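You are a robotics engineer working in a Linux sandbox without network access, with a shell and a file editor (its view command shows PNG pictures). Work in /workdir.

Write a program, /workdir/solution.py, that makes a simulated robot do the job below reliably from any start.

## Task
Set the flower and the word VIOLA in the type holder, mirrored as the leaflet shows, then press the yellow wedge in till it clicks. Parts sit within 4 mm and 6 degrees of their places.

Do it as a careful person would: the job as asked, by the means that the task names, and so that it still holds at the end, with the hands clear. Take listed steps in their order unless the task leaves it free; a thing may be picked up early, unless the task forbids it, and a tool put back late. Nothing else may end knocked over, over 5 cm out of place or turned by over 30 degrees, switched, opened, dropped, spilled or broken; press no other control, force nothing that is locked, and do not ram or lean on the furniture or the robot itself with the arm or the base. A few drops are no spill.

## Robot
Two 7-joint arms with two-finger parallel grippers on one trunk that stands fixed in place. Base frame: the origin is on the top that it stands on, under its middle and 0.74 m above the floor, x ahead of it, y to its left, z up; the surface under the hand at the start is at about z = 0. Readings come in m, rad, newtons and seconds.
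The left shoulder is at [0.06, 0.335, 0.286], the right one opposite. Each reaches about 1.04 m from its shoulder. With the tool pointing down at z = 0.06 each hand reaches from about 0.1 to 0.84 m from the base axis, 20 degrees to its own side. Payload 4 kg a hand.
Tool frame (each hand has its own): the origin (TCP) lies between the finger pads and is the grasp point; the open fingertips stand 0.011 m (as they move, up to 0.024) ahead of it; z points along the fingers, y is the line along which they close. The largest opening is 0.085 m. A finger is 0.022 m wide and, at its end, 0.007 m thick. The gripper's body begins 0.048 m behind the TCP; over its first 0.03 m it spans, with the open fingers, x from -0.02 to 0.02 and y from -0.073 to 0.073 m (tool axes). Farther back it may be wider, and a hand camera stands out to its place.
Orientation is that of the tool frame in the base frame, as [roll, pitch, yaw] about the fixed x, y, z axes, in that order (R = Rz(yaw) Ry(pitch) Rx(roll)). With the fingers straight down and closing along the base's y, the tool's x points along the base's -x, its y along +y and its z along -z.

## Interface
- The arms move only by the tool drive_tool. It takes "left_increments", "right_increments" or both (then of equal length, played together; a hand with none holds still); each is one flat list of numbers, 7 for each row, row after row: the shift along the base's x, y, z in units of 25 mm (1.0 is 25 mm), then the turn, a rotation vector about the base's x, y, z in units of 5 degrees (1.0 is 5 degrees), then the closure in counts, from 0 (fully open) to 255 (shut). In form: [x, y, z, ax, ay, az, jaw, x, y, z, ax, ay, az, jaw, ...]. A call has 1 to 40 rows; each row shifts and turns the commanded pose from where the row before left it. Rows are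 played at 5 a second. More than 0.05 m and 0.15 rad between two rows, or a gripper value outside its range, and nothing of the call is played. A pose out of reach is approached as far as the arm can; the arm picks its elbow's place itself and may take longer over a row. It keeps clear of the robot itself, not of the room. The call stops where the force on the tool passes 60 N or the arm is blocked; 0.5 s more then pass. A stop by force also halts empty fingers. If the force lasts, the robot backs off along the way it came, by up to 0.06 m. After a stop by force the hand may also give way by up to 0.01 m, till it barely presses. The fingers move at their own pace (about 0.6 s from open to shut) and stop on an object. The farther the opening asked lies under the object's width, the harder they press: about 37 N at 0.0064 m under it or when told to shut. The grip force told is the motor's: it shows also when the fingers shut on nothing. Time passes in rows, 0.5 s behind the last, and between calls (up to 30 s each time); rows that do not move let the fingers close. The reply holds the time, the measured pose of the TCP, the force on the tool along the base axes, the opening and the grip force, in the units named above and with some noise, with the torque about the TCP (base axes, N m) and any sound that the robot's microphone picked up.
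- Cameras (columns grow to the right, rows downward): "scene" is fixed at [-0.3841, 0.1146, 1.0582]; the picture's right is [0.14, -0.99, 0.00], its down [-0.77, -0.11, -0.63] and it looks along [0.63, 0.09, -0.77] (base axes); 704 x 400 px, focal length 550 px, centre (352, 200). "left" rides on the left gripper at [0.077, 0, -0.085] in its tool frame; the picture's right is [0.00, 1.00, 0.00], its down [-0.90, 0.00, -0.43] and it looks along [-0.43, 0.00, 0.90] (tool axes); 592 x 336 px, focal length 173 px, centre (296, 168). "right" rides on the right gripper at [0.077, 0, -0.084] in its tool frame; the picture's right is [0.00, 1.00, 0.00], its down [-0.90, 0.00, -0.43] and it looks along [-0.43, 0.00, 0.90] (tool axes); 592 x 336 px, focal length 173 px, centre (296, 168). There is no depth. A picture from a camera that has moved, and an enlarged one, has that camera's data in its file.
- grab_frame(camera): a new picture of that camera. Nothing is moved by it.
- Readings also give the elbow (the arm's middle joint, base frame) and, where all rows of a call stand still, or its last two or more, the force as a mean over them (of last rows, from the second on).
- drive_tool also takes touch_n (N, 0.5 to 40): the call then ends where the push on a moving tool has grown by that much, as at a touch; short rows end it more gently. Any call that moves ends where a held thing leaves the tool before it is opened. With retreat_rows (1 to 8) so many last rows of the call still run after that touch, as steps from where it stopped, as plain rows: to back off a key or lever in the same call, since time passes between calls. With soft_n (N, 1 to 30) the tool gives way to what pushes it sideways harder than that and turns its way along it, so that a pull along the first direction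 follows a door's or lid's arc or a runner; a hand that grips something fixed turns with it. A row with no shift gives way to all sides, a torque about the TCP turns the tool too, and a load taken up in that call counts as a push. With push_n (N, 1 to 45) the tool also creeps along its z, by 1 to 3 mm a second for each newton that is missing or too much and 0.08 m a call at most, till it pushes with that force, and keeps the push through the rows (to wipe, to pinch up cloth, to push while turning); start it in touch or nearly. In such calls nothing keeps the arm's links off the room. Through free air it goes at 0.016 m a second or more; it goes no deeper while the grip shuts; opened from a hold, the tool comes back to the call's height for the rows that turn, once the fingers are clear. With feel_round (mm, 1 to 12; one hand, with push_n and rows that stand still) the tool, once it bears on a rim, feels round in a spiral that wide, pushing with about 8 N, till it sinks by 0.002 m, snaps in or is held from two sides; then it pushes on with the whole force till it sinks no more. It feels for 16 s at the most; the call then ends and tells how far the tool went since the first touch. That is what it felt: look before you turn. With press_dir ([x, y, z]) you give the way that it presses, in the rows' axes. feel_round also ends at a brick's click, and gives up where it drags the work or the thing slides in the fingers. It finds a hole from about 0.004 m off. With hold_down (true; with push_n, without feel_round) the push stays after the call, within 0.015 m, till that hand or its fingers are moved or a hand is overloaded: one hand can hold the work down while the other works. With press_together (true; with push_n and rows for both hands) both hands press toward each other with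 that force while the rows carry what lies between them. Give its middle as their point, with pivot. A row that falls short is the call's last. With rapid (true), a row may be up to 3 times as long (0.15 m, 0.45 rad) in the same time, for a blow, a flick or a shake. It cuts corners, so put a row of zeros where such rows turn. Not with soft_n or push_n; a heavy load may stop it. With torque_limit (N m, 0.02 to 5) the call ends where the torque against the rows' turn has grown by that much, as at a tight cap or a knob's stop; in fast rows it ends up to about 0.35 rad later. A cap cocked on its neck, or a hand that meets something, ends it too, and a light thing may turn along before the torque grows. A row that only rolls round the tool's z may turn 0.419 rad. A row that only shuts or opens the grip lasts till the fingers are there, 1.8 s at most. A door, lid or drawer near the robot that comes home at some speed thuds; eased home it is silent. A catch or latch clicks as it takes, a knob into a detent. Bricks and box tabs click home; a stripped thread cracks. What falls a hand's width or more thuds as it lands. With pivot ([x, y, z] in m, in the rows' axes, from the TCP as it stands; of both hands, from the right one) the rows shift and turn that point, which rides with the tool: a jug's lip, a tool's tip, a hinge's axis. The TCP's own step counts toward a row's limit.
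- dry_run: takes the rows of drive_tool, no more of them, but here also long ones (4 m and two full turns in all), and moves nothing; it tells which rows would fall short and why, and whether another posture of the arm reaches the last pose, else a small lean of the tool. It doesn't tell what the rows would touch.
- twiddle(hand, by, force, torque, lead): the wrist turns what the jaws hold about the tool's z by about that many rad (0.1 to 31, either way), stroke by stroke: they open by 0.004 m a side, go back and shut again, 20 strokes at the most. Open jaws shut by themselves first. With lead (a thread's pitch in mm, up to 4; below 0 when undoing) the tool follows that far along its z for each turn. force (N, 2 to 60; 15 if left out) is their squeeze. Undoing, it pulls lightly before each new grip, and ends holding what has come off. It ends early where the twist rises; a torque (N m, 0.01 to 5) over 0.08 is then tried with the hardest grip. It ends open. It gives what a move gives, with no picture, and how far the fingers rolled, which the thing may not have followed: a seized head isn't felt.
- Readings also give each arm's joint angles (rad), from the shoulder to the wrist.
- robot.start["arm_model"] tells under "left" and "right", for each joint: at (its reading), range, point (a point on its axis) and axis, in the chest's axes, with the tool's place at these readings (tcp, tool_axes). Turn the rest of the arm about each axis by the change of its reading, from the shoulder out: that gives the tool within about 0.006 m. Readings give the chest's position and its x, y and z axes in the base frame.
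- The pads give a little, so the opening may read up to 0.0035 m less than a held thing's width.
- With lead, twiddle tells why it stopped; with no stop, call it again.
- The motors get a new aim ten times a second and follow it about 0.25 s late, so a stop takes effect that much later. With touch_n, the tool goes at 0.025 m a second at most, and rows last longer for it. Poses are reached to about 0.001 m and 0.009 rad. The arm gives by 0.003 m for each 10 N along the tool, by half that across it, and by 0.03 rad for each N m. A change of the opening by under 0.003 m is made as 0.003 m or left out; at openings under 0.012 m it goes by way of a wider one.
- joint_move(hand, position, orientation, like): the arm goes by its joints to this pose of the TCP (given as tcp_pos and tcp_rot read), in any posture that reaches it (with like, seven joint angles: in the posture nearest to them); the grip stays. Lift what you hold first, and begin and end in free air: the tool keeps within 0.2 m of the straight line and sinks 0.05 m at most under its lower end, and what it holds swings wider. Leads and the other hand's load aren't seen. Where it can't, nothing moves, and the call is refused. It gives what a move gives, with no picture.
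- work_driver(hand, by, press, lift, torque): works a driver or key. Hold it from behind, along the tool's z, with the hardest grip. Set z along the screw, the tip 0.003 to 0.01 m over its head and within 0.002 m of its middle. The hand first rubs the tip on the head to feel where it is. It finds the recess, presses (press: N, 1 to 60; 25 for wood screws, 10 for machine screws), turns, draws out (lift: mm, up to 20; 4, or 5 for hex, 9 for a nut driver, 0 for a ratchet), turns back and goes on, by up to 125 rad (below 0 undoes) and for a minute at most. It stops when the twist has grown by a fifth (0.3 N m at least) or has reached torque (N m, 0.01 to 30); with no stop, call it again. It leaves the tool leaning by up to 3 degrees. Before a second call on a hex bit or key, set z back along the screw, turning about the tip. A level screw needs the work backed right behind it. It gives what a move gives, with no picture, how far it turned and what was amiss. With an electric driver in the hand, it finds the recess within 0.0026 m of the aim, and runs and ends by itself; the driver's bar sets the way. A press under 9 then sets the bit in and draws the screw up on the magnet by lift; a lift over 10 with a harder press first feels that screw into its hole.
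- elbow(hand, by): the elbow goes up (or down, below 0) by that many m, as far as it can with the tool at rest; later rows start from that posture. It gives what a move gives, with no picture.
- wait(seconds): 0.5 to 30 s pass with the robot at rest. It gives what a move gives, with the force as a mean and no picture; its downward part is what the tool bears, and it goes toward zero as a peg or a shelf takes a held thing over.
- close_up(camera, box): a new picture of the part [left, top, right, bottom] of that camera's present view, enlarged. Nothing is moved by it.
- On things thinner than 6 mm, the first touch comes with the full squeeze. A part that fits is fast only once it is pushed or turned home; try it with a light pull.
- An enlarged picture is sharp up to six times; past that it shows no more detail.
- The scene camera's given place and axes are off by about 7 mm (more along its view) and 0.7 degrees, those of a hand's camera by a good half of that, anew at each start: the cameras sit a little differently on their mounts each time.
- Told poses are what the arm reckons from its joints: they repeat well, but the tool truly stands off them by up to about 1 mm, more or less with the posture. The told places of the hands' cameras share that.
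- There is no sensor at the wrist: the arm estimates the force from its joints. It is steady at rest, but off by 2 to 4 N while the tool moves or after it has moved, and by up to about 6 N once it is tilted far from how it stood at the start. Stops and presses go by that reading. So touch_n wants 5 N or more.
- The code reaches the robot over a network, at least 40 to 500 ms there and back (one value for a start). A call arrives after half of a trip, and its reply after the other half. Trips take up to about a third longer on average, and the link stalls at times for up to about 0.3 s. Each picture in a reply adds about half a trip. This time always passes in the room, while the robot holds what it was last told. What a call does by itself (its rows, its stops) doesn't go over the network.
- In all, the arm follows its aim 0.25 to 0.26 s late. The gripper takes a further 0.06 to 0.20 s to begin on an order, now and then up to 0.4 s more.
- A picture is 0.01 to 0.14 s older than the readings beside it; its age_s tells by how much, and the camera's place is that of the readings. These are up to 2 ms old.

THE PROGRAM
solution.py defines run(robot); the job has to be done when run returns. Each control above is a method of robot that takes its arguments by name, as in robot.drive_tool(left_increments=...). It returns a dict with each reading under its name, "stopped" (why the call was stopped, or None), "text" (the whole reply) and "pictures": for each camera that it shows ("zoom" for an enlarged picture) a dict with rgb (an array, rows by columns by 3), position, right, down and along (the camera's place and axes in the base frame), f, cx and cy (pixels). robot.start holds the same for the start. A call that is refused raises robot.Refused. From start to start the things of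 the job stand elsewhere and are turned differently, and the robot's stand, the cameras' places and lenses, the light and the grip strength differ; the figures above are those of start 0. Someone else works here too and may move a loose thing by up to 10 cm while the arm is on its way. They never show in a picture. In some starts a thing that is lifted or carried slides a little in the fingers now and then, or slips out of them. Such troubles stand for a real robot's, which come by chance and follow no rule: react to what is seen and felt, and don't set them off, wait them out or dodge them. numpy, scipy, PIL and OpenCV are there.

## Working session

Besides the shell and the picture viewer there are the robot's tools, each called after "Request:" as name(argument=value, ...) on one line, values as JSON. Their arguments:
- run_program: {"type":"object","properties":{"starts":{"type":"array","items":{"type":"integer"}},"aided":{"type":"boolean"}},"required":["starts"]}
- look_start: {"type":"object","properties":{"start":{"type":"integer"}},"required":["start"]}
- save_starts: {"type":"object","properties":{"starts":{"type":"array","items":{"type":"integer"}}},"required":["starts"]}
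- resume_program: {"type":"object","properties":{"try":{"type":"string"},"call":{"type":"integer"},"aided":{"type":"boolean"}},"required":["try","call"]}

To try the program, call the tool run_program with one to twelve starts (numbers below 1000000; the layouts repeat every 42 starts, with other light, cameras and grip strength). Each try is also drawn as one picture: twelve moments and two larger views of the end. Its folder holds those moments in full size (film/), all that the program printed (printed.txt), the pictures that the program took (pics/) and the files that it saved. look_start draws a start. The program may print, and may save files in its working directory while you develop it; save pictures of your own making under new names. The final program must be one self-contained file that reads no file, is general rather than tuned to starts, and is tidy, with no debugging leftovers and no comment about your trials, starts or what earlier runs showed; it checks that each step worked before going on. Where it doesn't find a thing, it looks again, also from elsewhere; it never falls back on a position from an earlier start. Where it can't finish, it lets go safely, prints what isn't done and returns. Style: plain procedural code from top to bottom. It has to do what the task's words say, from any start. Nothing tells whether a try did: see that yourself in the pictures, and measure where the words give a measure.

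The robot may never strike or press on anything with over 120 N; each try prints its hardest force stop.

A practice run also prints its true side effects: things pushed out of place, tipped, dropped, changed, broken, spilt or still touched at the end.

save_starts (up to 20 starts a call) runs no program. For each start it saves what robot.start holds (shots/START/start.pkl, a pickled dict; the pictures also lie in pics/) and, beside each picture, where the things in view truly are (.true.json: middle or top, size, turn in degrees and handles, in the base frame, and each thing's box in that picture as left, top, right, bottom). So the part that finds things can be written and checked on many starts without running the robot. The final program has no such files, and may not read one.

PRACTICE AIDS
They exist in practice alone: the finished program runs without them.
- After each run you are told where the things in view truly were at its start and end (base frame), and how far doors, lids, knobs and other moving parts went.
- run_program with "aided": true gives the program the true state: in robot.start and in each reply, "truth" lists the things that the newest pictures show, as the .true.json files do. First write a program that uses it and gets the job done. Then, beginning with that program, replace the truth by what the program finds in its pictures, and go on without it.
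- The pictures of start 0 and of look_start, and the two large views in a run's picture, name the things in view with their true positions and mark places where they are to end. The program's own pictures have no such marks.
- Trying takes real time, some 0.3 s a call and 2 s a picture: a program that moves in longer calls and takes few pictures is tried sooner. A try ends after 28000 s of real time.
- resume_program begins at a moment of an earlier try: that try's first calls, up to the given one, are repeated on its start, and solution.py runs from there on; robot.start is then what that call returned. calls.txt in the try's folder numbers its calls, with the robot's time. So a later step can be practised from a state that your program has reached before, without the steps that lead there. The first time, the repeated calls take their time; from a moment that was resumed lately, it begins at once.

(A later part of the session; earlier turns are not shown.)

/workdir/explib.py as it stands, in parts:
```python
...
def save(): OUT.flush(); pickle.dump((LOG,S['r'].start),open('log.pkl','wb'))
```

Request:
run_program(starts=[2028,2029,2030,2031,2032,2033,2034,2035,2036,2037,2038,2039])

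```text
start 2028: the program ran to its end; ended at 362 s after 217 calls; force stops 0; side effects: none; picture: runs/043_start2028/film.png
truly, at the start (base frame, m): type holder middle [0.207, 0.153, 0.014], turned -94.0 degrees; flower block middle [0.131, 0.147, 0.013], turned 30.0 degrees; letter v block middle [0.211, -0.007, 0.013], turned -1.0 degrees; letter i block middle [0.037, 0.148, 0.013], turned -95.0 degrees; letter o block middle [0.271, -0.028, 0.013], turned -164.0 degrees; letter l block middle [0.064, 0.227, 0.013], turned 90.0 degrees; letter a block middle [0.118, -0.038, 0.013], turned 25.0 degrees; yellow wedge middle [0.311, 0.094, 0.008], turned -106.0 degrees; leaflet middle [0.536, 0.114, 0.133], turned -73.0 degrees; letter f block middle [0.178, -0.08, 0.013], turned -96.0 degrees; letter t block middle [0.178, 0.34, 0.013], turned -86.0 degrees
truly, at the end (base frame, m): type holder middle [0.207, 0.153, 0.014], turned -94.0 degrees; flower block middle [0.203, 0.097, 0.029], turned -94.0 degrees; letter v block middle [0.204, 0.118, 0.029], turned -94.0 degrees; letter i block middle [0.205, 0.135, 0.029], turned -94.0 degrees; letter o block middle [0.206, 0.152, 0.029], turned -94.0 degrees; letter l block middle [0.208, 0.172, 0.029], turned -94.0 degrees; letter a block middle [0.209, 0.191, 0.029], turned -94.0 degrees; yellow wedge middle [0.211, 0.212, 0.031], turned -94.0 degrees
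The line is set and the wedge has clicked.

start 2029: the program ran to its end; ended at 392 s after 251 calls; force stops 0; side effects: none; picture: runs/043_start2029/film.png
truly, at the start (base frame, m): type holder middle [0.188, 0.08, 0.014], turned -90.0 degrees; flower block middle [0.257, 0.054, 0.013], turned 15.0 degrees; letter v block middle [0.336, 0.23, 0.013], turned 173.0 degrees; letter i block middle [0.108, 0.014, 0.013], turned 176.0 degrees; letter o block middle [0.219, 0.246, 0.013], turned 80.0 degrees; letter l block middle [0.369, -0.05, 0.013], turned 4.0 degrees; letter a block middle [0.263, -0.106, 0.013], turned 10.0 degrees; yellow wedge middle [0.208, 0.359, 0.008], turned 0.0 degrees; leaflet middle [0.544, -0.004, 0.133], turned -104.0 degrees; letter f block middle [0.178, -0.13, 0.013], turned -96.0 degrees; letter t block middle [0.178, 0.29, 0.013], turned -86.0 degrees
truly, at the end (base frame, m): type holder middle [0.188, 0.08, 0.014], turned -90.0 degrees; flower block middle [0.188, 0.024, 0.029], turned -90.0 degrees; letter v block middle [0.188, 0.045, 0.029], turned -90.0 degrees; letter i block middle [0.188, 0.062, 0.029], turned 90.0 degrees; letter o block middle [0.188, 0.079, 0.029], turned 90.0 degrees; letter l block middle [0.188, 0.099, 0.029], turned -90.0 degrees; letter a block middle [0.188, 0.118, 0.029], turned -90.0 degrees; yellow wedge middle [0.188, 0.138, 0.032], turned -90.0 degrees
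Not done, because the wedge did not click. Still to set: nothing.

start 2030: the program ran to its end; ended at 405 s after 241 calls; force stops 0; side effects: none; picture: runs/043_start2030/film.png
truly, at the start (base frame, m): type holder middle [0.323, 0.131, 0.014], turned 135.0 degrees; flower block middle [0.386, 0.292, 0.013], turned 26.0 degrees; letter v block middle [0.46, 0.157, 0.013], turned -28.0 degrees; letter i block middle [0.292, 0.265, 0.013], turned -72.0 degrees; letter o block middle [0.311, 0.323, 0.013], turned 112.0 degrees; letter l block middle [0.366, 0.204, 0.013], turned -150.0 degrees; letter a block middle [0.216, 0.086, 0.013], turned 9.0 degrees; yellow wedge middle [0.159, 0.326, 0.008], turned -96.0 degrees; leaflet middle [0.622, 0.022, 0.133], turned -135.0 degrees; letter f block middle [0.14, 0.1, 0.013], turned -141.0 degrees; letter t block middle [0.437, 0.398, 0.013], turned -131.0 degrees
truly, at the end (base frame, m): type holder middle [0.323, 0.131, 0.014], turned 135.0 degrees; flower block middle [0.283, 0.171, 0.029], turned 135.0 degrees; letter v block middle [0.298, 0.156, 0.029], turned 135.0 degrees; letter i block middle [0.31, 0.144, 0.029], turned -45.0 degrees; letter o block middle [0.323, 0.132, 0.029], turned 135.0 degrees; letter l block middle [0.337, 0.118, 0.029], turned 135.0 degrees; letter a block middle [0.351, 0.104, 0.029], turned 135.0 degrees; yellow wedge middle [0.365, 0.09, 0.031], turned 135.0 degrees
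The line is set and the wedge has clicked.

start 2031: the program ran to its end; ended at 324 s after 219 calls; force stops 0; side effects: none; picture: runs/043_start2031/film.png
truly, at the start (base frame, m): type holder middle [0.235, 0.151, 0.014], turned -100.0 degrees; flower block middle [0.231, 0.312, 0.013], turned -90.0 degrees; letter v block middle [0.373, 0.227, 0.013], turned 104.0 degrees; letter i block middle [0.413, 0.133, 0.013], turned -35.0 degrees; letter o block middle [0.32, 0.161, 0.013], turned -76.0 degrees; letter l block middle [0.125, 0.114, 0.013], turned -45.0 degrees; letter a block middle [0.403, 0.268, 0.013], turned -88.0 degrees; yellow wedge middle [0.343, 0.021, 0.008], turned 21.0 degrees; leaflet middle [0.581, 0.139, 0.133], turned -95.0 degrees; letter f block middle [0.228, -0.03, 0.013], turned -96.0 degrees; letter t block middle [0.228, 0.39, 0.013], turned -86.0 degrees
truly, at the end (base frame, m): type holder middle [0.235, 0.151, 0.014], turned -100.0 degrees; flower block middle [0.226, 0.095, 0.029], turned -100.0 degrees; letter v block middle [0.229, 0.116, 0.029], turned -100.0 degrees; letter i block middle [0.232, 0.133, 0.029], turned -100.0 degrees; letter o block middle [0.235, 0.15, 0.029], turned -100.0 degrees; letter l block middle [0.239, 0.17, 0.029], turned -100.0 degrees; letter a block middle [0.242, 0.189, 0.029], turned -100.0 degrees; yellow wedge middle [0.245, 0.209, 0.031], turned -99.0 degrees
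The V slipped out of the fingers and is sought again.
The line is set and the wedge has clicked.

start 2032: the program ran to its end; ended at 377 s after 258 calls; force stops 0; side effects: none; picture: runs/043_start2032/film.png
truly, at the start (base frame, m): type holder middle [0.265, -0.193, 0.014], turned -172.0 degrees; flower block middle [0.133, 0.113, 0.013], turned 0.0 degrees; letter v block middle [0.366, 0.15, 0.013], turned -119.0 degrees; letter i block middle [0.296, -0.347, 0.013], turned -100.0 degrees; letter o block middle [0.066, -0.204, 0.013], turned -66.0 degrees; letter l block middle [0.194, 0.032, 0.013], turned -116.0 degrees; letter a block middle [0.241, -0.052, 0.013], turned 115.0 degrees; yellow wedge middle [0.303, 0.023, 0.008], turned -71.0 degrees; leaflet middle [0.506, -0.103, 0.133], turned -93.0 degrees
truly, at the end (base frame, m): type holder middle [0.265, -0.193, 0.014], turned -172.0 degrees; flower block middle [0.209, -0.2, 0.029], turned -172.0 degrees; letter v block middle [0.23, -0.197, 0.029], turned -172.0 degrees; letter i block middle [0.247, -0.195, 0.029], turned -172.0 degrees; letter o block middle [0.264, -0.193, 0.029], turned 8.0 degrees; letter l block middle [0.284, -0.19, 0.029], turned -172.0 degrees; letter a block middle [0.303, -0.188, 0.029], turned -173.0 degrees; yellow wedge middle [0.323, -0.185, 0.031], turned -172.0 degrees
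The O slipped out of the fingers and is sought again.
The line is set and the wedge has clicked.

start 2033: the program ran to its end; ended at 354 s after 230 calls; force stops 0; side effects: none; picture: runs/043_start2033/film.png
truly, at the start (base frame, m): type holder middle [0.19, -0.045, 0.014], turned 88.0 degrees; flower block middle [0.301, -0.034, 0.013], turned -117.0 degrees; letter v block middle [0.334, 0.217, 0.013], turned -59.0 degrees; letter i block middle [0.271, -0.161, 0.013], turned 102.0 degrees; letter o block middle [0.154, 0.104, 0.013], turned -43.0 degrees; letter l block middle [0.344, 0.145, 0.013], turned -151.0 degrees; letter a block middle [0.032, 0.102, 0.013], turned -81.0 degrees; yellow wedge middle [0.258, 0.177, 0.008], turned -149.0 degrees; leaflet middle [0.567, -0.035, 0.133], turned -91.0 degrees; letter f block middle [0.178, -0.18, 0.013], turned -96.0 degrees; letter t block middle [0.178, 0.24, 0.013], turned -86.0 degrees
truly, at the end (base frame, m): type holder middle [0.19, -0.045, 0.014], turned 88.0 degrees; flower block middle [0.191, 0.012, 0.029], turned 88.0 degrees; letter v block middle [0.191, -0.01, 0.029], turned 88.0 degrees; letter i block middle [0.191, -0.026, 0.029], turned 88.0 degrees; letter o block middle [0.189, -0.044, 0.029], turned -92.0 degrees; letter l block middle [0.189, -0.064, 0.029], turned 88.0 degrees; letter a block middle [0.188, -0.083, 0.029], turned 88.0 degrees; yellow wedge middle [0.188, -0.104, 0.031], turned 90.0 degrees
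The line is set and the wedge has clicked.

start 2034: the program ran to its end; ended at 384 s after 211 calls; force stops 0; side effects: none; picture: runs/043_start2034/film.png
truly, at the start (base frame, m): type holder middle [0.377, -0.077, 0.014], turned -172.0 degrees; flower block middle [0.291, -0.229, 0.013], turned -148.0 degrees; letter v block middle [0.316, 0.188, 0.013], turned 58.0 degrees; letter i block middle [0.18, 0.056, 0.013], turned -144.0 degrees; letter o block middle [0.239, 0.056, 0.013], turned -118.0 degrees; letter l block middle [0.437, 0.122, 0.013], turned -168.0 degrees; letter a block middle [0.069, -0.066, 0.013], turned 85.0 degrees; yellow wedge middle [0.385, 0.182, 0.008], turned 40.0 degrees; leaflet middle [0.597, -0.055, 0.133], turned -90.0 degrees; letter t block middle [0.228, 0.19, 0.013], turned -86.0 degrees; letter f block middle [0.228, -0.23, 0.013], turned -96.0 degrees
truly, at the end (base frame, m): type holder middle [0.377, -0.077, 0.014], turned -172.0 degrees; flower block middle [0.321, -0.085, 0.029], turned -172.0 degrees; letter v block middle [0.342, -0.082, 0.029], turned -172.0 degrees; letter i block middle [0.359, -0.08, 0.029], turned -172.0 degrees; letter o block middle [0.376, -0.077, 0.029], turned -172.0 degrees; letter l block middle [0.396, -0.075, 0.029], turned -172.0 degrees; letter a block middle [0.415, -0.072, 0.029], turned -172.0 degrees; yellow wedge middle [0.436, -0.069, 0.031], turned -172.0 degrees
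The line is set and the wedge has clicked.

start 2035: the program ran to its end; ended at 362 s after 205 calls; force stops 0; side effects: none; picture: runs/043_start2035/film.png
truly, at the start (base frame, m): type holder middle [0.242, -0.079, 0.014], turned 99.0 degrees; flower block middle [0.123, -0.133, 0.013], turned 94.0 degrees; letter v block middle [0.186, 0.066, 0.013], turned -86.0 degrees; letter i block middle [0.364, -0.114, 0.013], turned 138.0 degrees; letter o block middle [0.332, -0.064, 0.013], turned 100.0 degrees; letter l block middle [0.343, -0.227, 0.013], turned 82.0 degrees; letter a block middle [0.145, -0.014, 0.013], turned -125.0 degrees; yellow wedge middle [0.379, -0.01, 0.008], turned 108.0 degrees; leaflet middle [0.567, -0.111, 0.133], turned -80.0 degrees; letter f block middle [0.228, -0.33, 0.013], turned -96.0 degrees; letter t block middle [0.228, 0.09, 0.013], turned -86.0 degrees
truly, at the end (base frame, m): type holder middle [0.242, -0.079, 0.014], turned 99.0 degrees; flower block middle [0.234, -0.023, 0.029], turned 99.0 degrees; letter v block middle [0.237, -0.045, 0.029], turned 99.0 degrees; letter i block middle [0.24, -0.061, 0.029], turned 99.0 degrees; letter o block middle [0.242, -0.078, 0.029], turned 99.0 degrees; letter l block middle [0.245, -0.098, 0.029], turned 99.0 degrees; letter a block middle [0.248, -0.117, 0.029], turned 99.0 degrees; yellow wedge middle [0.251, -0.138, 0.031], turned 99.0 degrees
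The line is set and the wedge has clicked.

start 2036: the program ran to its end; ended at 384 s after 242 calls; force stops 0; side effects: none; picture: runs/043_start2036/film.png
truly, at the start (base frame, m): type holder middle [0.173, -0.177, 0.014], turned -95.0 degrees; flower block middle [0.222, -0.009, 0.013], turned 32.0 degrees; letter v block middle [0.289, -0.202, 0.013], turned 161.0 degrees; letter o block middle [0.161, -0.006, 0.013], turned -107.0 degrees; letter l block middle [0.065, -0.117, 0.013], turned -71.0 degrees; letter a block middle [0.308, -0.15, 0.013], turned 76.0 degrees; yellow wedge middle [0.297, -0.262, 0.008], turned 22.0 degrees; letter t block middle [0.178, 0.04, 0.013], turned -86.0 degrees; leaflet middle [0.503, -0.263, 0.133], turned -95.0 degrees; letter f block middle [0.178, -0.38, 0.013], turned -96.0 degrees
truly, at the end (base frame, m): type holder middle [0.173, -0.177, 0.014], turned -95.0 degrees; flower block middle [0.168, -0.234, 0.029], turned -95.0 degrees; letter v block middle [0.169, -0.212, 0.029], turned -95.0 degrees; letter i block middle [0.171, -0.196, 0.029], turned 84.0 degrees; letter o block middle [0.173, -0.178, 0.029], turned -96.0 degrees; letter l block middle [0.174, -0.158, 0.029], turned -96.0 degrees; letter a block middle [0.176, -0.139, 0.029], turned -96.0 degrees; yellow wedge middle [0.178, -0.119, 0.031], turned 84.0 degrees
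The line is set and the wedge has clicked.

start 2037: the program ran to its end; ended at 374 s after 203 calls; force stops 0; side effects: none; picture: runs/043_start2037/film.png
truly, at the start (base frame, m): type holder middle [0.263, -0.137, 0.014], turned -93.0 degrees; flower block middle [0.438, -0.097, 0.013], turned 0.0 degrees; letter v block middle [0.148, 0.16, 0.013], turned 81.0 degrees; letter i block middle [0.39, -0.259, 0.013], turned -131.0 degrees; letter o block middle [0.193, 0.002, 0.013], turned -97.0 degrees; letter l block middle [0.393, -0.205, 0.013], turned -47.0 degrees; letter a block middle [0.185, -0.074, 0.013], turned -77.0 degrees; yellow wedge middle [0.332, 0.2, 0.008], turned -175.0 degrees; leaflet middle [0.644, -0.043, 0.133], turned -88.0 degrees; letter t block middle [0.228, 0.09, 0.013], turned -86.0 degrees
truly, at the end (base frame, m): type holder middle [0.263, -0.137, 0.014], turned -93.0 degrees; flower block middle [0.26, -0.193, 0.029], turned -93.0 degrees; letter v block middle [0.261, -0.172, 0.029], turned -93.0 degrees; letter i block middle [0.262, -0.155, 0.029], turned -93.0 degrees; letter o block middle [0.263, -0.138, 0.029], turned -93.0 degrees; letter l block middle [0.264, -0.118, 0.029], turned -93.0 degrees; letter a block middle [0.265, -0.098, 0.029], turned -93.0 degrees; yellow wedge middle [0.267, -0.078, 0.031], turned 87.0 degrees
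The line is set and the wedge has clicked.

start 2038: the program ran to its end; ended at 322 s after 208 calls; force stops 0; side effects: none; picture: runs/043_start2038/film.png
truly, at the start (base frame, m): type holder middle [0.295, 0.08, 0.014], turned -64.0 degrees; flower block middle [0.381, 0.319, 0.013], turned 156.0 degrees; letter v block middle [0.509, 0.218, 0.013], turned 102.0 degrees; letter i block middle [0.512, 0.346, 0.013], turned -121.0 degrees; letter o block middle [0.444, 0.181, 0.013], turned 67.0 degrees; letter l block middle [0.331, 0.28, 0.013], turned -45.0 degrees; letter a block middle [0.395, 0.126, 0.013], turned 92.0 degrees; yellow wedge middle [0.185, 0.322, 0.008], turned -116.0 degrees; letter t block middle [0.437, 0.398, 0.013], turned -131.0 degrees; leaflet middle [0.598, 0.05, 0.133], turned -132.0 degrees; letter f block middle [0.14, 0.1, 0.013], turned -141.0 degrees
truly, at the end (base frame, m): type holder middle [0.295, 0.08, 0.014], turned -64.0 degrees; flower block middle [0.319, 0.029, 0.029], turned -64.0 degrees; letter v block middle [0.311, 0.049, 0.029], turned -64.0 degrees; letter i block middle [0.303, 0.063, 0.029], turned 116.0 degrees; letter o block middle [0.295, 0.079, 0.029], turned 116.0 degrees; letter l block middle [0.287, 0.097, 0.029], turned -64.0 degrees; letter a block middle [0.278, 0.114, 0.029], turned -64.0 degrees; yellow wedge middle [0.269, 0.133, 0.031], turned -63.0 degrees
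The line is set and the wedge has clicked.

start 2039: the program ran to its end; ended at 349 s after 220 calls; force stops 0; side effects: none; picture: runs/043_start2039/film.png
truly, at the start (base frame, m): type holder middle [0.283, -0.116, 0.014], turned 94.0 degrees; flower block middle [0.182, -0.276, 0.013], turned -172.0 degrees; letter v block middle [0.387, -0.172, 0.013], turned 78.0 degrees; letter i block middle [0.392, -0.119, 0.013], turned 168.0 degrees; letter l block middle [0.346, -0.347, 0.013], turned 179.0 degrees; letter a block middle [0.177, -0.224, 0.013], turned -13.0 degrees; yellow wedge middle [0.429, -0.015, 0.008], turned -117.0 degrees; leaflet middle [0.643, -0.153, 0.133], turned -92.0 degrees; letter f block middle [0.228, -0.33, 0.013], turned -96.0 degrees
truly, at the end (base frame, m): type holder middle [0.283, -0.116, 0.014], turned 94.0 degrees; flower block middle [0.279, -0.06, 0.029], turned 94.0 degrees; letter v block middle [0.281, -0.081, 0.029], turned 94.0 degrees; letter i block middle [0.282, -0.098, 0.029], turned -86.0 degrees; letter o block middle [0.282, -0.115, 0.029], turned 94.0 degrees; letter l block middle [0.284, -0.135, 0.029], turned 94.0 degrees; letter a block middle [0.285, -0.155, 0.029], turned 94.0 degrees; yellow wedge middle [0.286, -0.175, 0.031], turned 93.0 degrees
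The flower slipped out of the fingers and is sought again.
The line is set and the wedge has clicked.
```

```bash
cd /workdir && cat src/i_work.py; tail -60 runs/043_start2029/calls.txt | cut -c1-260
```

```text
# ---------------------------------------------------------------- handling the parts

def holding():
    """Whether the part is still between the fingers."""
    if JOB.held is None:
        return False
    gap, grip = gap_of(JOB.held.hand), JOB.held.grip
    return (6 * MM if grip.blind else grip.width - 5 * MM) < gap < grip.width + 5 * MM


def approach(hand, posture, low):
    """Take a hand to its posture over a pose; where it cannot get there and down, that pose is barred to it."""
    if park(other_hand(hand)) and travel(hand, posture) and in_reach(hand, low):
        return True
    if JOB.held is None or holding():
        JOB.barred.append((hand, low))
    return False


def look_again(hand, name):
    """Measure a part and its neighbours anew from close by; tells whether the part is still there."""
    JOB.earlier = {name: JOB.places.pop(name)}
    middle = JOB.earlier[name][:3, 3]
    near = {other: JOB.places.pop(other) for other, pose in list(JOB.places.items())
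            if np.linalg.norm(pose[:3, 3] - middle) < 0.065}
    view = look_at(hand, middle, 0.17)
    if on_holder(middle):
        refit_holder(view)
        identify_on_line(view, name)
    identify_round(view, middle, 0.07)
    JOB.places = {**near, **JOB.places}
    return name in JOB.places


def grip_pose(name, move):
    """Where the tool is to take a part, going by the last look; None if the part lies otherwise than was thought."""
    pose = min(twins(name, JOB.places[name]), key=lambda twin: apart(twin, move.start)[1])
    as_thought = close_to(pose, move.start, *((5 * MM, np.inf) if move.grip.blind else (12 * MM, 10 * DEG)))
    low = (move.start if move.grip.blind else pose) @ move.grip.pose
    return low if as_thought and finger_room(name, low, move.grip) > 1 * MM else None


def take(name, move):
    """Pick a part up as planned; tells whether that was done. A grip that misses or keeps being put off is barred."""
    hand, gap, planned = move.hand, move.grip.width + PLAY, move.start @ move.grip.pose
    set_jaws(hand, gap)
    if not approach(hand, move.first, planned):
        return False
    low = grip_pose(name, move) if look_again(hand, name) else None
    JOB.surprises = JOB.surprises + 1 if low is None else 0
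    if JOB.surprises > 3:
        JOB.barred.append((hand, planned))
    if low is None:
        return False
    drive(hand, shifted(low, PLUNGE * UP))
    if drive(hand, low, 5 * MM, touch_n=7) < 3 * MM:
        set_jaws(hand, 0)
        JOB.held = SimpleNamespace(hand=hand, name=name, grip=move.grip, pose=np.linalg.inv(move.grip.pose))
    JOB.misses = 0 if holding() else JOB.misses + 1
    if holding():
        del JOB.places[name]
    else:
        JOB.barred.append((hand, low))
        JOB.held = None
        set_jaws(hand, gap)
    retreat(hand, low)
    return holding()


def measure_held():
    """See how the held part sits between the pads, since it may have slid or turned."""
    held = JOB.held
    taken = tool_pose(held.hand) @ np.linalg.inv(held.grip.pose)
    view = look_at(held.hand, taken[:3, 3], 0.085)
    slips = grid(np.arange(-6, 6.1, 0.5) * MM, np.arange(-4, 14.1, 0.5) * MM, np.arange(-24, 25, 3) * DEG)
    aside, down, turn = slips.reshape(-1, 3).T
    hinge = view.tool[:3, 1]
    trials = pose_of(Rotation.from_rotvec(np.outer(turn, hinge)).as_matrix() @ taken[:3, :3],
                     taken[:3, 3] + np.outer(aside, np.cross(hinge, UP)) - np.outer(down, UP))
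    handicaps = np.abs(aside) / (1.2 * MM) + np.abs(down) / (3 * MM) + np.abs(turn) / (5 * DEG)
    edges, blur = visible_edges(view, held.name, taken), 0.4 * MM / pixel_size(view, taken[:3, 3])
    held.pose = between(view.tool, best_on_edges(view, edges, trials, blur, handicaps))
    JOB.share = agreement(view, held.name, view.tool @ held.pose), between(taken, view.tool @ held.pose)


def lower(goal):
    """Bring the held part straight down to a pose until it bears on something; tells how far above the pose it is."""
    hand, low = JOB.held.hand, goal @ np.linalg.inv(JOB.held.pose)
    drive(hand, shifted(low, PLUNGE * UP))
    if holding():
        drive(hand, shifted(low, -9 * MM * UP), 3 * MM, touch_n=6)
    return tool_pose(hand)[2, 3] - low[2, 3]


def release():
    """Open the jaws a little and lift the hand clear."""
    hand = JOB.held.hand
    set_jaws(hand, JOB.held.grip.width + PLAY)
    JOB.held = None
    retreat(hand, JOB.aims[hand])


def set_down(move):
    """Put the held part on the table as planned; tells whether that was done."""
    name = JOB.held.name
    if not approach(move.hand, move.second, move.goal @ move.grip.pose) or not holding():
        return False
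    if not move.grip.blind:
        measure_held()
    height = lower(move.goal)
    if holding() and height < 20 * MM:
        release()
        if not move.grip.blind:
            JOB.places[name] = move.goal
        return True
    if holding():
        JOB.barred.append((move.hand, move.goal @ move.grip.pose))
    retreat(move.hand, move.goal @ move.grip.pose)
    return False


def put_aside():
    """Put the held part on any free spot of the table."""
    hand, name, grip = JOB.held.hand, JOB.held.name, JOB.held.grip
    here = SimpleNamespace(hand=hand, grip=grip, pose=None, joints=joints_of(hand)[None], costs=np.zeros(1))
    rests = sorted((turn for turn in resting_turns() if suits(grip, turn)), key=lambda turn: turn[2] @ grip.pose[:3, 2])
    for spot in free_spots(name, tool_pose(hand)[:3, 3]):
        move = min(drops(name, here, rests[:1], spot), key=lambda move: move.cost, default=None)
        if not holding() or (move and set_down(move)):
            return


def check_holder(hand, point):
    """Measure the holder anew, from above a point of it; tells whether it is where it was."""
    return refit_holder(look_at(hand, point + 0.03 * tool_pose(hand)[:3, 0], 0.42))


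def slide_home(hand):
    """Slide the held block along the channel; tells whether it came up against its neighbour or the stop."""
    drive(hand, shifted(tool_pose(hand), 0.7 * MM * UP))
    beyond = shifted(JOB.aims[hand], (STANDOFF + 10 * MM) * JOB.holder[:3, 0])
    return drive(hand, beyond, 1 * MM, touch_n=6) > 2.5 * MM


def seat(move):
    """Lower the held part into the channel and slide it up to its neighbour; tells whether it was left there."""
    hand, name, slot = move.hand, JOB.held.name, slot_of(JOB.held.name)
    if not approach(hand, move.second, move.goal @ move.grip.pose):
        return False
    standoff = 0 if name == 'wedge' else STANDOFF
    for nudge in np.array([(0, 0, 0), (-1, 0, 0), (0, 1, 0), (0, -1, 0), (1, 0, 0)]) * 1.5 * MM:
        if not holding():
            return False
        measure_held()
        if not check_holder(hand, move.goal[:3, 3]):
            JOB.doubt = True
            return False
        tips = apply(np.linalg.inv(JOB.held.pose), np.array([(-PAD, 0, TIP), (PAD, 0, TIP)]))
        if tips[:, 2].min() + HALF[name][2] < 8 * MM or (JOB.set and tips[:, 0].max() > HALF[name][0] + 3 * MM):
            return False
        JOB.clicked = False
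        height = lower(JOB.holder @ shifted(slot, nudge - (standoff, 0, 0)))
        lowered = holding() and height < (8 * MM if name == 'wedge' else 5.5 * MM)
        if lowered and (name == 'wedge' or slide_home(hand)):
            release()
            return True
        retreat(hand, move.goal @ move.grip.pose)
        if lowered:
            break
    JOB.barred.append((hand, move.goal @ move.grip.pose))
    JOB.doubt = True
    return False


def offset_of(view, name, least):
    """How far a block is seen off its slot, along and across the channel.

    It is infinite if the block is turned round, or if less than the given share of it shows the right colour.
    """
    slot, line = JOB.holder @ slot_of(name), JOB.set
    guesses = [(name, slot @ pose_of(about(2, turn))) for turn in ([0] if name in REVERSIBLE else [0, np.pi])]
    JOB.set = [other for other in line if other != name]
    pose = matches(view, slot[:3, 3], guesses, 6 * MM, 0.3 * MM)[0][2]
    JOB.set = line
    seen_top, due_top = (apply(either, HALF[name] * UP)[0] for either in (pose, slot))
    offset = (on_plane(view, project(view, seen_top), due_top) - due_top) @ slot[:3, :2]
    JOB.share = agreement(view, name, pose), *(offset / MM)
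    return offset if agreement(view, name, pose) > least and apart(slot, pose)[1] < 1 else np.full(2, np.inf)


def seen_set(view, name, least):
    """Whether a picture shows a part in its slot.

    The holder's place along the channel is first taken from the block before it, or from the first block itself.
    """
    along = offset_of(view, LINE[max(LINE.index(name) - 1, 0)], least)[0]
    if np.isfinite(along):
        JOB.holder = shifted(JOB.holder, along * JOB.holder[:3, 0])
    if name == 'wedge':
        top = apply(JOB.holder @ slot_of(name), grid((-5, 0, 5), (-11, 0, 11), [15]).reshape(-1, 3) * MM)
        JOB.share = sample(materials(view) == YELLOW, project(view, top)).mean(), 0, 0
        return sample(materials(view) == YELLOW, project(view, top)).mean() > 0.85
    return np.abs(offset_of(view, name, least)).max() < 3.3 * MM


def inspect():
    """Look at the line from above; gives those of the parts set so far that are not seen in their slots."""
    wrong = list(JOB.set)
    for view in lookouts():
        close = look_at(view.hand, JOB.holder[:3, 3], 0.3)
        if refit_holder(close):
            wrong = [name for name in wrong if not seen_set(close, name, 0.4)]
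        if not wrong:
            break
    return wrong


def review():
    """After a mishap at the holder, find it anew and take back the last blocks that are no longer in place."""
    if not any(find_holder(view) for view in lookouts()):
        raise Trouble('the type holder is not to be seen')
    wrong = inspect()
    while JOB.set and JOB.set[-1] in wrong:
        JOB.set.pop()
    JOB.doubt = False


def next_move(name):
    """A planned move for a part that lies flat on the table, else a rescue; or None."""
    if on_holder(JOB.places[name][:3, 3]):
        return plan_rescue(name)
    if JOB.misses > 1:
        return plan_rescue(name) or plan(name)
    return plan(name) or plan_rescue(name)


def set_line():
    """Move part after part, each as often as needed, till all are seen in their slots; gives the hand used last."""
    hand, relooks = None, 4
    for _ in range(60):
        if JOB.doubt:
            review()
        name = LINE[len(JOB.set)]
        search(name, hand)
        move = next_move(name)
        if move is None:
            if not relooks:
                raise Trouble(f'the {name} cannot be reached')
            hand, relooks, JOB.barred = None, relooks - 1, []
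            del JOB.places[name]
            continue
        hand = move.hand
        if take(name, move):
            if move.grip.blind:
                JOB.doubt = True
            elif not move.sets:
                set_down(move)
            elif seat(move) and seen_set(look_at(hand, move.goal[:3, 3], 0.16), name, 0.65):
                JOB.set.append(name)
        if holding():
            put_aside()
        if len(JOB.set) == len(LINE):
            return hand
        if holding() or JOB.reading['t'] > PATIENCE:
            break
        if JOB.held:
            print(f'The {name} slipped out of the fingers and is sought again.')
        JOB.held = None
    raise Trouble(f'the {name} could not be set')


def press_wedge(hand):
    """Press on the wedge with the shut fingers, harder each time, till it clicks."""
    top = JOB.holder @ shifted(slot_of('wedge'), HALF['wedge'][2] * UP)
    for force in (20, 28, 36, 40):
        set_jaws(hand, 0)
        rotation = JOB.aims[hand][:3, :3]
        lowest = TIP * rotation[:, 2] - PAD * np.clip(10 * rotation[2, 0], -1, 1) * rotation[:, 0]
        touch = pose_of(rotation, top[:3, 3] - 1 * MM * top[:3, 0] - lowest)
        drive(hand, shifted(touch, 0.01 * UP))
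        drive(hand, shifted(touch, -0.025 * UP), 2 * MM, touch_n=force)
        rise(hand, touch[2, 3] + 0.02)
        if JOB.clicked:
            return
    raise Trouble('the wedge did not click')


def let_go():
    """Put down whatever is still held and take both hands away."""
    if holding():
        put_aside()
    if holding():
        hand = JOB.held.hand
        drive(hand, shifted(JOB.aims[hand], -JOB.aims[hand][2, 3] * UP), 5 * MM, touch_n=6)
        release()
    for hand in HANDS + HANDS:
        park(hand)
    for hand in HANDS:
        set_jaws(hand, OPEN)


def begin(robot):
    """Set up what is known before anything has been seen."""
    start = robot.start
    JOB.robot, JOB.reading = robot, start
    JOB.arms = {hand: read_arm(start['arm_model'][hand], start['chest position']) for hand in HANDS}
    JOB.aims = {hand: tool_pose(hand) for hand in HANDS}
    JOB.parked = {hand: robot_solids(hand, PARK) for hand in HANDS}
    JOB.closure, JOB.mounts, JOB.tints = dict.fromkeys(HANDS, 0), dict.fromkeys(HANDS, MOUNT), {}
    JOB.to_wall, JOB.to_tall, JOB.back = np.ones(CELLS), -np.ones(CELLS), np.zeros(3)
    JOB.holder, JOB.places, JOB.earlier, JOB.set, JOB.held = None, {}, {}, [], None
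    JOB.barred, JOB.misses, JOB.surprises, JOB.doubt, JOB.clicked = [], 0, 0, False, False


def run(robot):
    """Survey the table, set the line, press the wedge in, check the result and take the hands away."""
    begin(robot)
    try:
        survey()
        press_wedge(set_line())
        wrong = inspect()
        print('Not seen in place: ' + ', '.join(wrong) if wrong else 'The line is set and the wedge has clicked.')
    except (Trouble, robot.Refused) as trouble:
        print(f'Not done, because {trouble}. Still to set: {", ".join(LINE[len(JOB.set):]) or "nothing"}.')
    let_go()
191 296.9 s drive_tool
192 297.9 s drive_tool
193 299.1 s drive_tool
194 303.5 s drive_tool
195 306.4 s joint_move
196 309.1 s joint_move
197 309.2 s dry_run
198 309.4 s close_up
199 311.1 s drive_tool
200 313.1 s drive_tool
201 314.2 s drive_tool
202 315.2 s drive_tool
203 316.4 s drive_tool
204 320.8 s joint_move
205 322.9 s joint_move
206 325.1 s joint_move
207 325.3 s dry_run
208 325.4 s close_up
209 326.9 s drive_tool
210 330.4 s drive_tool
211 331.4 s drive_tool
212 332.6 s drive_tool
213 333.8 s drive_tool
214 337.1 s joint_move
215 340.0 s joint_move
216 340.1 s dry_run
217 340.2 s close_up
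218 341.9 s drive_tool
219 344.0 s drive_tool
220 345.0 s drive_tool
221 346.0 s drive_tool
222 347.3 s drive_tool
223 350.4 s joint_move
224 350.5 s dry_run
225 350.6 s close_up
226 351.0 s close_up
227 352.4 s drive_tool
228 355.9 s drive_tool
229 357.0 s drive_tool
230 358.2 s drive_tool
231 359.4 s drive_tool
232 359.6 s close_up
233 360.9 s drive_tool
234 362.1 s drive_tool
235 365.3 s drive_tool
236 366.1 s drive_tool
237 367.0 s drive_tool
238 370.6 s drive_tool
239 371.4 s drive_tool
240 372.2 s drive_tool
241 376.3 s drive_tool
242 377.2 s drive_tool
243 378.0 s drive_tool
244 382.2 s drive_tool
245 383.0 s drive_tool
246 383.9 s drive_tool
247 386.3 s joint_move
248 388.9 s joint_move
249 390.4 s drive_tool
250 391.8 s drive_tool
```

View /workdir/runs/043_start2029/film.png

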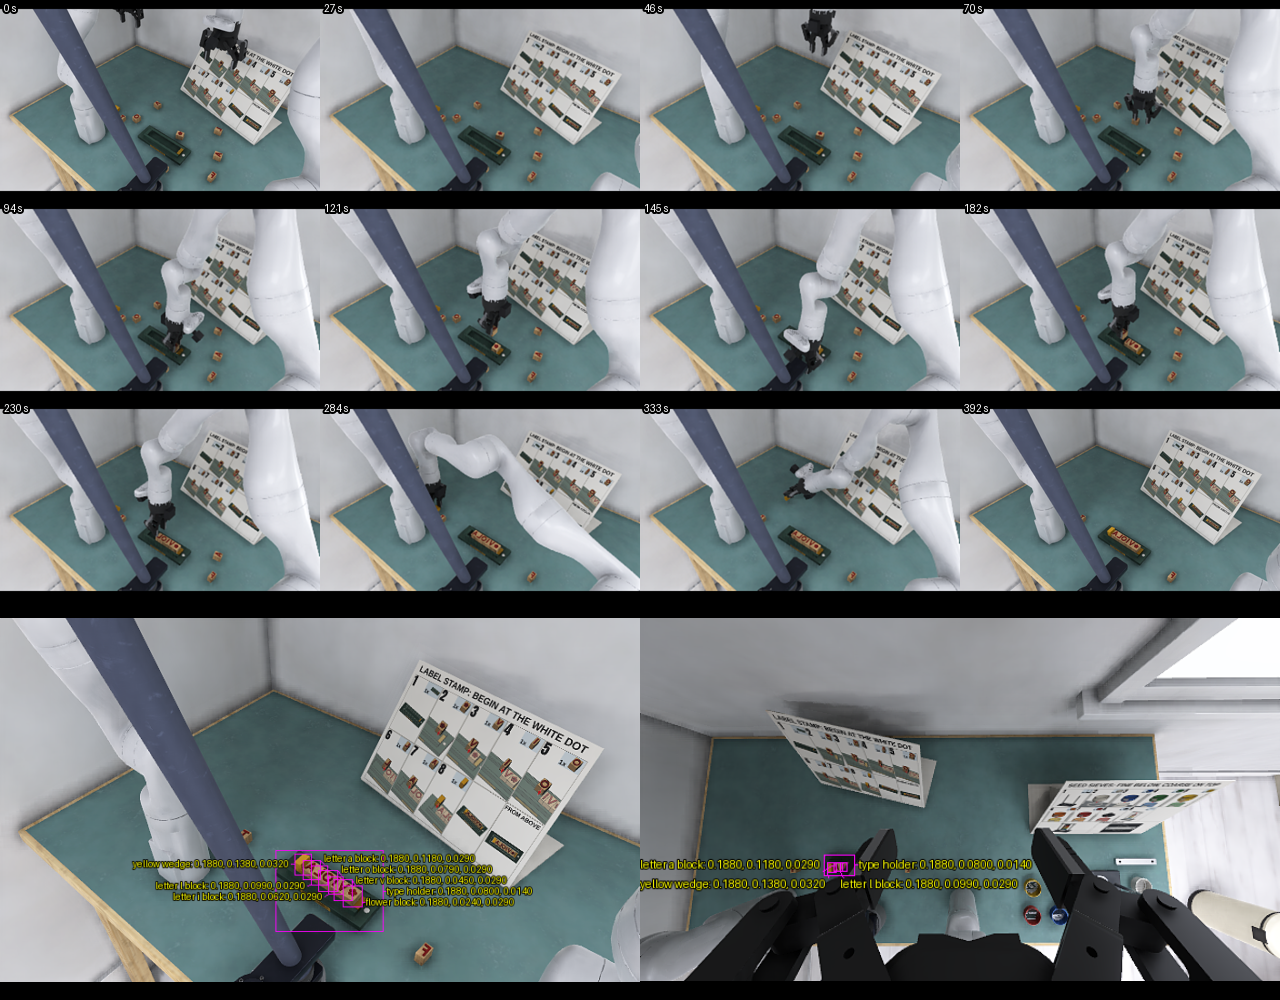

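```bash
cd /workdir && ls runs/043_start2029 runs/043_start2029/film; ls runs/043_start2029/pics | tail -12; python - <<'P'
from PIL import Image
import glob
fs=sorted(glob.glob('runs/043_start2029/pics/*.png'))[-4:]
ims=[Image.open(f).convert('RGB') for f in fs]; print(fs,[i.size for i in ims])
w,h=ims[0].size
m=Image.new('RGB',(2*w,2*h))
for k,i in enumerate(ims): m.paste(i.resize((w,h)),((k%2)*w,(k//2)*h))
m.save('m.png')
P
grep -h -A14 'press_wedge' runs/041_start12[4789]/out.txt | cut -c1-260 | head -70
```

```text
runs/043_start2029:
calls.txt
film
film.png
pics
printed.txt
solution.py

runs/043_start2029/film:
00_0s.png
01_27s.png
02_46s.png
03_70s.png
04_94s.png
05_121s.png
06_145s.png
07_182s.png
08_230s.png
09_284s.png
10_333s.png
11_392s.png
233_zoom.json
233_zoom.png
245_zoom.json
245_zoom.png
255_zoom.json
255_zoom.png
264_zoom.json
264_zoom.png
265_zoom.json
265_zoom.png
271_zoom.json
271_zoom.png
['runs/043_start2029/pics/255_zoom.png', 'runs/043_start2029/pics/264_zoom.png', 'runs/043_start2029/pics/265_zoom.png', 'runs/043_start2029/pics/271_zoom.png'] [(592, 336), (592, 336), (592, 336), (592, 336)]
 385.2 > press_wedge ('right',)
 386.7 set_jaws ('r', 0, 0.0, 31.3) 
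 388.0 drive ('r', 'z79.5', 'err', [-0.9, -0.1, 0.1], 'F', [1.6, -0.4, 0.7], 'gap', 0.0, '', {}) 
 388.0    TEXT drive_tool ['heard: snap']
 390.9 drive ('r', 'z44.5', 'err', [-0.5, 1.0, 25.3], 'F', [0.6, 0.5, 2.5], 'gap', 0.0, 'STOP', {'touch_n': 20}) 
 391.8 drive ('r', 'z89.5', 'err', [0.0, -1.1, -0.0], 'F', [0.9, -0.5, -0.5], 'gap', 0.0, '', {}) 
 391.8 > inspect ()
 392.6 drive ('r', 'z100.0', 'err', [-0.4, -1.4, -0.3], 'F', [0.3, 0.4, -0.7], 'gap', 0.0, '', {}) 
 392.6 route 1 
 397.6 travel ('r', True, [0.0, -0.3, 0.0, 1.2, 0.0, 1.7, 0.0], '(341.0 -328.9 618.4|180.0 -31.2 0.0)') 
 397.6 route 1 
 399.1 travel ('l', True, [0.0, -0.1, 0.0, 1.35, 0.0, 1.9, 0.0], '(313.6 328.3 493.9|180.0 0.7 0.1)') 
 399.1 look ('54l', 'lookouts') 
 399.1 look ('55l', 'inspect') 
 399.1 fit_holder (np.True_, [0.94, 49.23], '(240.0 -117.4 0.0|0.0 0.0 -90.0)', 'TE(2.0 2.6|0.0) z14.0') 
--
 503.4 > press_wedge ('right',)
 504.7 set_jaws ('r', 0, 0.0, 20.1) 
 505.9 drive ('r', 'z79.5', 'err', [0.8, -0.4, 0.2], 'F', [-0.5, 1.3, 0.6], 'gap', 0.0, '', {}) 
 505.9    TEXT drive_tool ['heard: snap']
 508.9 drive ('r', 'z44.5', 'err', [0.9, 0.6, 25.2], 'F', [-1.9, 1.2, 1.2], 'gap', 0.0, 'STOP', {'touch_n': 20}) 
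 509.7 drive ('r', 'z89.5', 'err', [0.0, -0.1, 0.5], 'F', [0.3, 1.1, -0.7], 'gap', 0.0, '', {}) 
 509.7 > inspect ()
 510.5 drive ('r', 'z100.0', 'err', [0.0, -0.7, 0.1], 'F', [-0.9, 1.2, -0.5], 'gap', 0.0, '', {}) 
 510.5 route 2 
 515.2 travel ('r', True, [0.0, -0.3, 0.0, 1.2, 0.0, 1.7, 0.0], '(341.3 -328.8 618.2|179.9 -31.0 0.0)') 
 515.2 route 1 
 516.6 travel ('l', True, [0.0, -0.1, 0.0, 1.35, 0.0, 1.9, 0.0], '(313.6 328.1 493.6|179.9 0.6 0.0)') 
 516.6 look ('77l', 'lookouts') 
 516.6 look ('78l', 'inspect') 
 516.6 fit_holder (np.True_, [0.66, 52.0], '(295.8 127.2 0.0|-0.0 0.0 36.6)', 'TE(2.8 -0.8|-0.4) z14.0') 
--
 543.9 > press_wedge ('right',)
 545.3 set_jaws ('r', 0, 0.0, 25.9) 
 546.5 drive ('r', 'z79.7', 'err', [-0.0, -1.3, -0.1], 'F', [0.2, 1.1, -0.5], 'gap', 0.0, '', {}) 
 546.5    TEXT drive_tool ['heard: snap']
 549.2 drive ('r', 'z44.7', 'err', [0.4, 0.1, 25.9], 'F', [-1.1, 1.1, 1.4], 'gap', 0.0, 'STOP', {'touch_n': 20}) 
 550.0 drive ('r', 'z89.7', 'err', [-0.8, -1.1, -0.2], 'F', [0.4, 0.2, 0.3], 'gap', 0.0, '', {}) 
 550.0 > inspect ()
 550.9 drive ('r', 'z100.0', 'err', [-0.8, -1.2, -0.1], 'F', [-0.9, 1.6, 0.3], 'gap', 0.0, '', {}) 
 550.9 route 1 
 555.8 travel ('r', True, [0.0, -0.3, 0.0, 1.2, 0.0, 1.7, 0.0], '(340.8 -328.5 618.7|-179.8 -31.1 0.1)') 
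 555.8 route 1 
 557.2 travel ('l', True, [0.0, -0.1, 0.0, 1.35, 0.0, 1.9, 0.0], '(313.4 328.1 493.8|-179.7 0.4 0.1)') 
 557.2 look ('72l', 'lookouts') 
 557.2 look ('73l', 'inspect') 
 557.2 fit_holder (np.True_, [0.79, 46.9], '(157.9 -56.8 0.0|0.0 0.0 -92.4)', 'TE(4.9 1.2|-0.4) z14.0') 
--
 447.3 > press_wedge ('right',)
 449.2 set_jaws ('r', 0, 0.0, 24.6) 
 450.6 drive ('r', 'z79.5', 'err', [0.1, -1.6, -0.2], 'F', [1.1, 2.0, 2.3], 'gap', 0.0, '', {}) 
 450.6    TEXT drive_tool ['heard: snap']
 453.6 drive ('r', 'z44.5', 'err', [-0.1, -0.3, 26.0], 'F', [2.4, 0.2, 3.3], 'gap', 0.0, 'STOP', {'touch_n': 20}) 
 454.6 drive ('r', 'z89.5', 'err', [0.0, -0.5, 0.1], 'F', [1.3, 1.5, -1.1], 'gap', 0.0, '', {}) 
 454.6 > inspect ()
 455.6 drive ('r', 'z100.0', 'err', [0.2, -0.9, 0.8], 'F', [0.0, 1.1, -0.6], 'gap', 0.0, '', {}) 
 455.6 route 1 
 461.3 travel ('r', True, [0.0, -0.3, 0.0, 1.2, 0.0, 1.7, 0.0], '(341.1 -329.4 618.1|179.9 -31.1 0.1)') 
 461.3 route 1 
 462.9 travel ('l', True, [0.0, -0.1, 0.0, 1.35, 0.0, 1.9, 0.0], '(313.3 328.2 493.7|-179.9 0.4 0.2)') 
 462.9 look ('55l', 'lookouts') 
 462.9 look ('56l', 'inspect') 
 462.9 fit_holder (np.True_, [0.88, 52.0], '(142.2 36.3 0.0|0.0 0.0 -89.0)', 'TE(2.2 1.3|0.0) z14.0') 
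```

View /workdir/m.png

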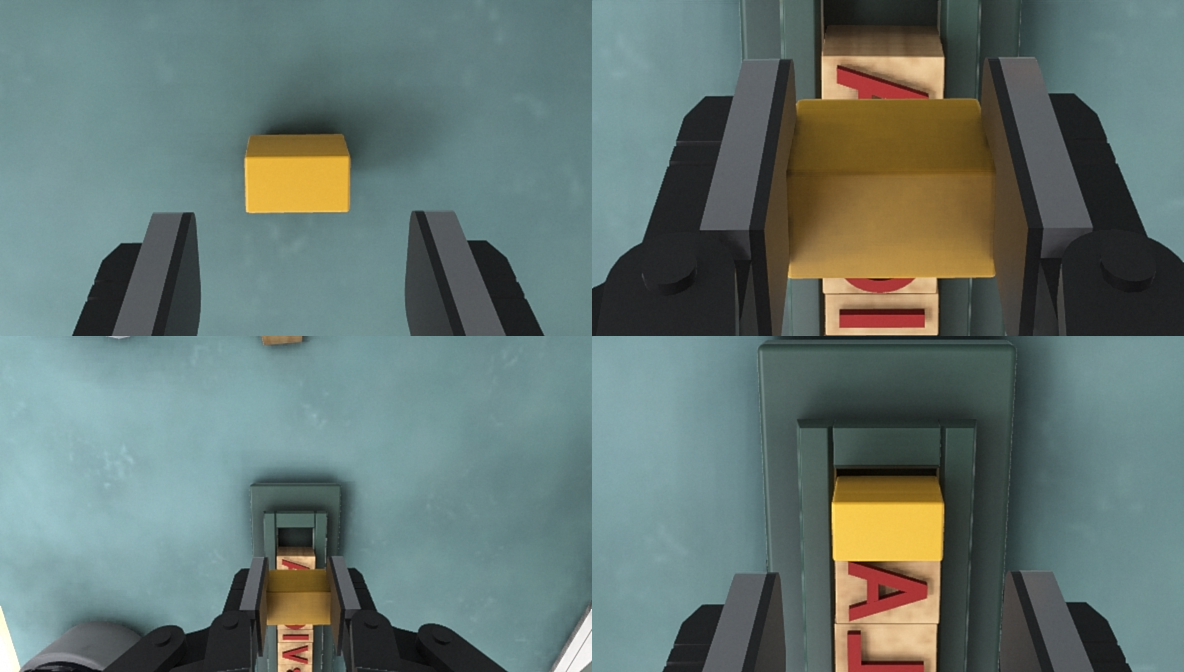

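```bash
cd /workdir && cat > solution.py <<'P'
import numpy as np
def show(tag,r,h):
    print(tag,'t',r['t'],r[h+'_tcp_pos'],r[h+'_tcp_rot'],r[h+'_contact_force'],r['stopped'],[l[:200] for l in r['text'].split('\n') if l and not l.startswith(('left_','right_','t:','chest','truth'))])
def tw(robot,h):
    r=robot.grab_frame(camera=h)
    print([(t['name'],t['centre'],t.get('yaw'),{k:v for k,v in t.items() if k not in('name','centre','yaw','box')}) for t in r['truth'] if 'wedge' in t['name'] or ' a ' in t['name'] or 'holder' in t['name']])
def run(robot):
    s=robot.start
    h='left' if s['left_tcp_pos'][2]<s['right_tcp_pos'][2] else 'right'
    show('start',s,h); tw(robot,h)
    for f in (20,28):
        r=robot.drive_tool(**{h+'_increments':[0,0,-2/25,0,0,0,255]*18},touch_n=f); show('press',r,h); tw(robot,h)
        r=robot.drive_tool(**{h+'_increments':[0,0,10/25,0,0,0,255]}); show('up',r,h); tw(robot,h)
P
```

```text
(no output)
```

Request:
resume_program(try="043_start2029", call=234, aided=true)

```text
start 2029: the program ran to its end; ended at 372 s after 9 calls; force stops 0; side effects: ty wedge is still touched; picture: runs/044_start2029/film.png
truly, at the start (base frame, m): type holder middle [0.188, 0.08, 0.014], turned -90.0 degrees; flower block middle [0.257, 0.054, 0.013], turned 15.0 degrees; letter v block middle [0.336, 0.23, 0.013], turned 173.0 degrees; letter i block middle [0.108, 0.014, 0.013], turned 176.0 degrees; letter o block middle [0.219, 0.246, 0.013], turned 80.0 degrees; letter l block middle [0.369, -0.05, 0.013], turned 4.0 degrees; letter a block middle [0.263, -0.106, 0.013], turned 10.0 degrees; yellow wedge middle [0.208, 0.359, 0.008], turned 0.0 degrees; leaflet middle [0.544, -0.004, 0.133], turned -104.0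 degrees; letter f block middle [0.178, -0.13, 0.013], turned -96.0 degrees; letter t block middle [0.178, 0.29, 0.013], turned -86.0 degrees
truly, at the end (base frame, m): type holder middle [0.188, 0.08, 0.014], turned -90.0 degrees; flower block middle [0.188, 0.023, 0.029], turned -90.0 degrees; letter v block middle [0.188, 0.045, 0.029], turned -90.0 degrees; letter i block middle [0.188, 0.061, 0.029], turned 90.0 degrees; letter o block middle [0.188, 0.079, 0.029], turned 90.0 degrees; letter l block middle [0.188, 0.099, 0.029], turned -90.0 degrees; letter a block middle [0.188, 0.119, 0.031], turned -90.0 degrees; yellow wedge middle [0.188, 0.137, 0.036], turned -90.0 degrees; letter t block middle [0.178, 0.29, 0.013], turned -86.0 degrees; letter f block middle [0.178, -0.13, 0.013], turned -96.0 degrees; leaflet middle [0.544, -0.004, 0.133], turned -104.0 degrees
, ('yellow wedge', [0.188, 0.137, 0.032], -90.0, {'size': [0.016, 0.028, 0.03], 'tilt': 0, 'foot_top_z': [0.017, 0.047]})]
press t 365.5 [0.1884, 0.1548, 0.072] [3.137, -0.141, 1.579] [-0.1, -0.4, 3.2] stopped in row 13 (right hand): the force on the tool changed by as much as was asked; the commanded pose now lies on the row's line, as far along as the tool got ["right joints allow a turn about the tool's z of: [4.014, -3.665]", "stopped in row 13 (right hand): the force on the tool changed by as much as was asked; the commanded pose now lies on the row's line, as far along as the tool got"]
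[('type holder', [0.188, 0.08, 0.014], -90.0, {'size': [0.2, 0.072, 0.027], 'tilt': 0, 'foot_top_z': [0.0, 0.027]}), ('letter a block', [0.188, 0.118, 0.029], -90.0, {'size': [0.022, 0.028, 0.027], 'tilt': 0, 'foot_top_z': [0.016, 0.043]}), ('yellow wedge', [0.188, 0.141, 0.033], -90.0, {'size': [0.016, 0.028, 0.03], 'tilt': 16, 'foot_top_z': [0.016, 0.05]})]
up t 366.5 [0.1881, 0.1537, 0.0807] [3.137, -0.139, 1.579] [0.1, -0.9, -1.2] None ["right joints allow a turn about the tool's z of: [4.014, -3.665]"]
[('type holder', [0.188, 0.08, 0.014], -90.0, {'size': [0.2, 0.072, 0.027], 'tilt': 0, 'foot_top_z': [0.0, 0.027]}), ('letter a block', [0.188, 0.118, 0.029], -90.0, {'size': [0.022, 0.028, 0.027], 'tilt': 0, 'foot_top_z': [0.016, 0.043]}), ('yellow wedge', [0.188, 0.137, 0.032], -90.0, {'size': [0.016, 0.028, 0.03], 'tilt': 0, 'foot_top_z': [0.017, 0.047]})]
press t 370.9 [0.1886, 0.1551, 0.0519] [3.135, -0.142, 1.58] [-0.4, -3.1, 13.5] None ["right joints allow a turn about the tool's z of: [4.189, -3.84]"]
[('type holder', [0.188, 0.08, 0.014], -90.0, {'size': [0.2, 0.072, 0.027], 'tilt': 0, 'foot_top_z': [0.0, 0.027]}), ('letter a block', [0.188, 0.118, 0.029], -90.0, {'size': [0.022, 0.028, 0.027], 'tilt': 0, 'foot_top_z': [0.016, 0.043]}), ('yellow wedge', [0.188, 0.136, 0.032], -90.0, {'size': [0.016, 0.028, 0.03], 'tilt': 0, 'foot_top_z': [0.017, 0.047]})]
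up t 372.1 [0.1882, 0.1537, 0.0543] [3.137, -0.14, 1.58] [0.3, 0.7, -1.2] None ["right joints allow a turn about the tool's z of: [4.189, -3.665]"]
[('type holder', [0.188, 0.08, 0.014], -90.0, {'size': [0.2, 0.072, 0.027], 'tilt': 0, 'foot_top_z': [0.0, 0.027]}), ('letter a block', [0.188, 0.119, 0.031], -90.0, {'size': [0.022, 0.028, 0.027], 'tilt': 7, 'foot_top_z': [0.016, 0.045]}), ('yellow wedge', [0.188, 0.137, 0.036], -90.0, {'size': [0.016, 0.028, 0.03], 'tilt': 8, 'foot_top_z': [0.019, 0.052]})]
```

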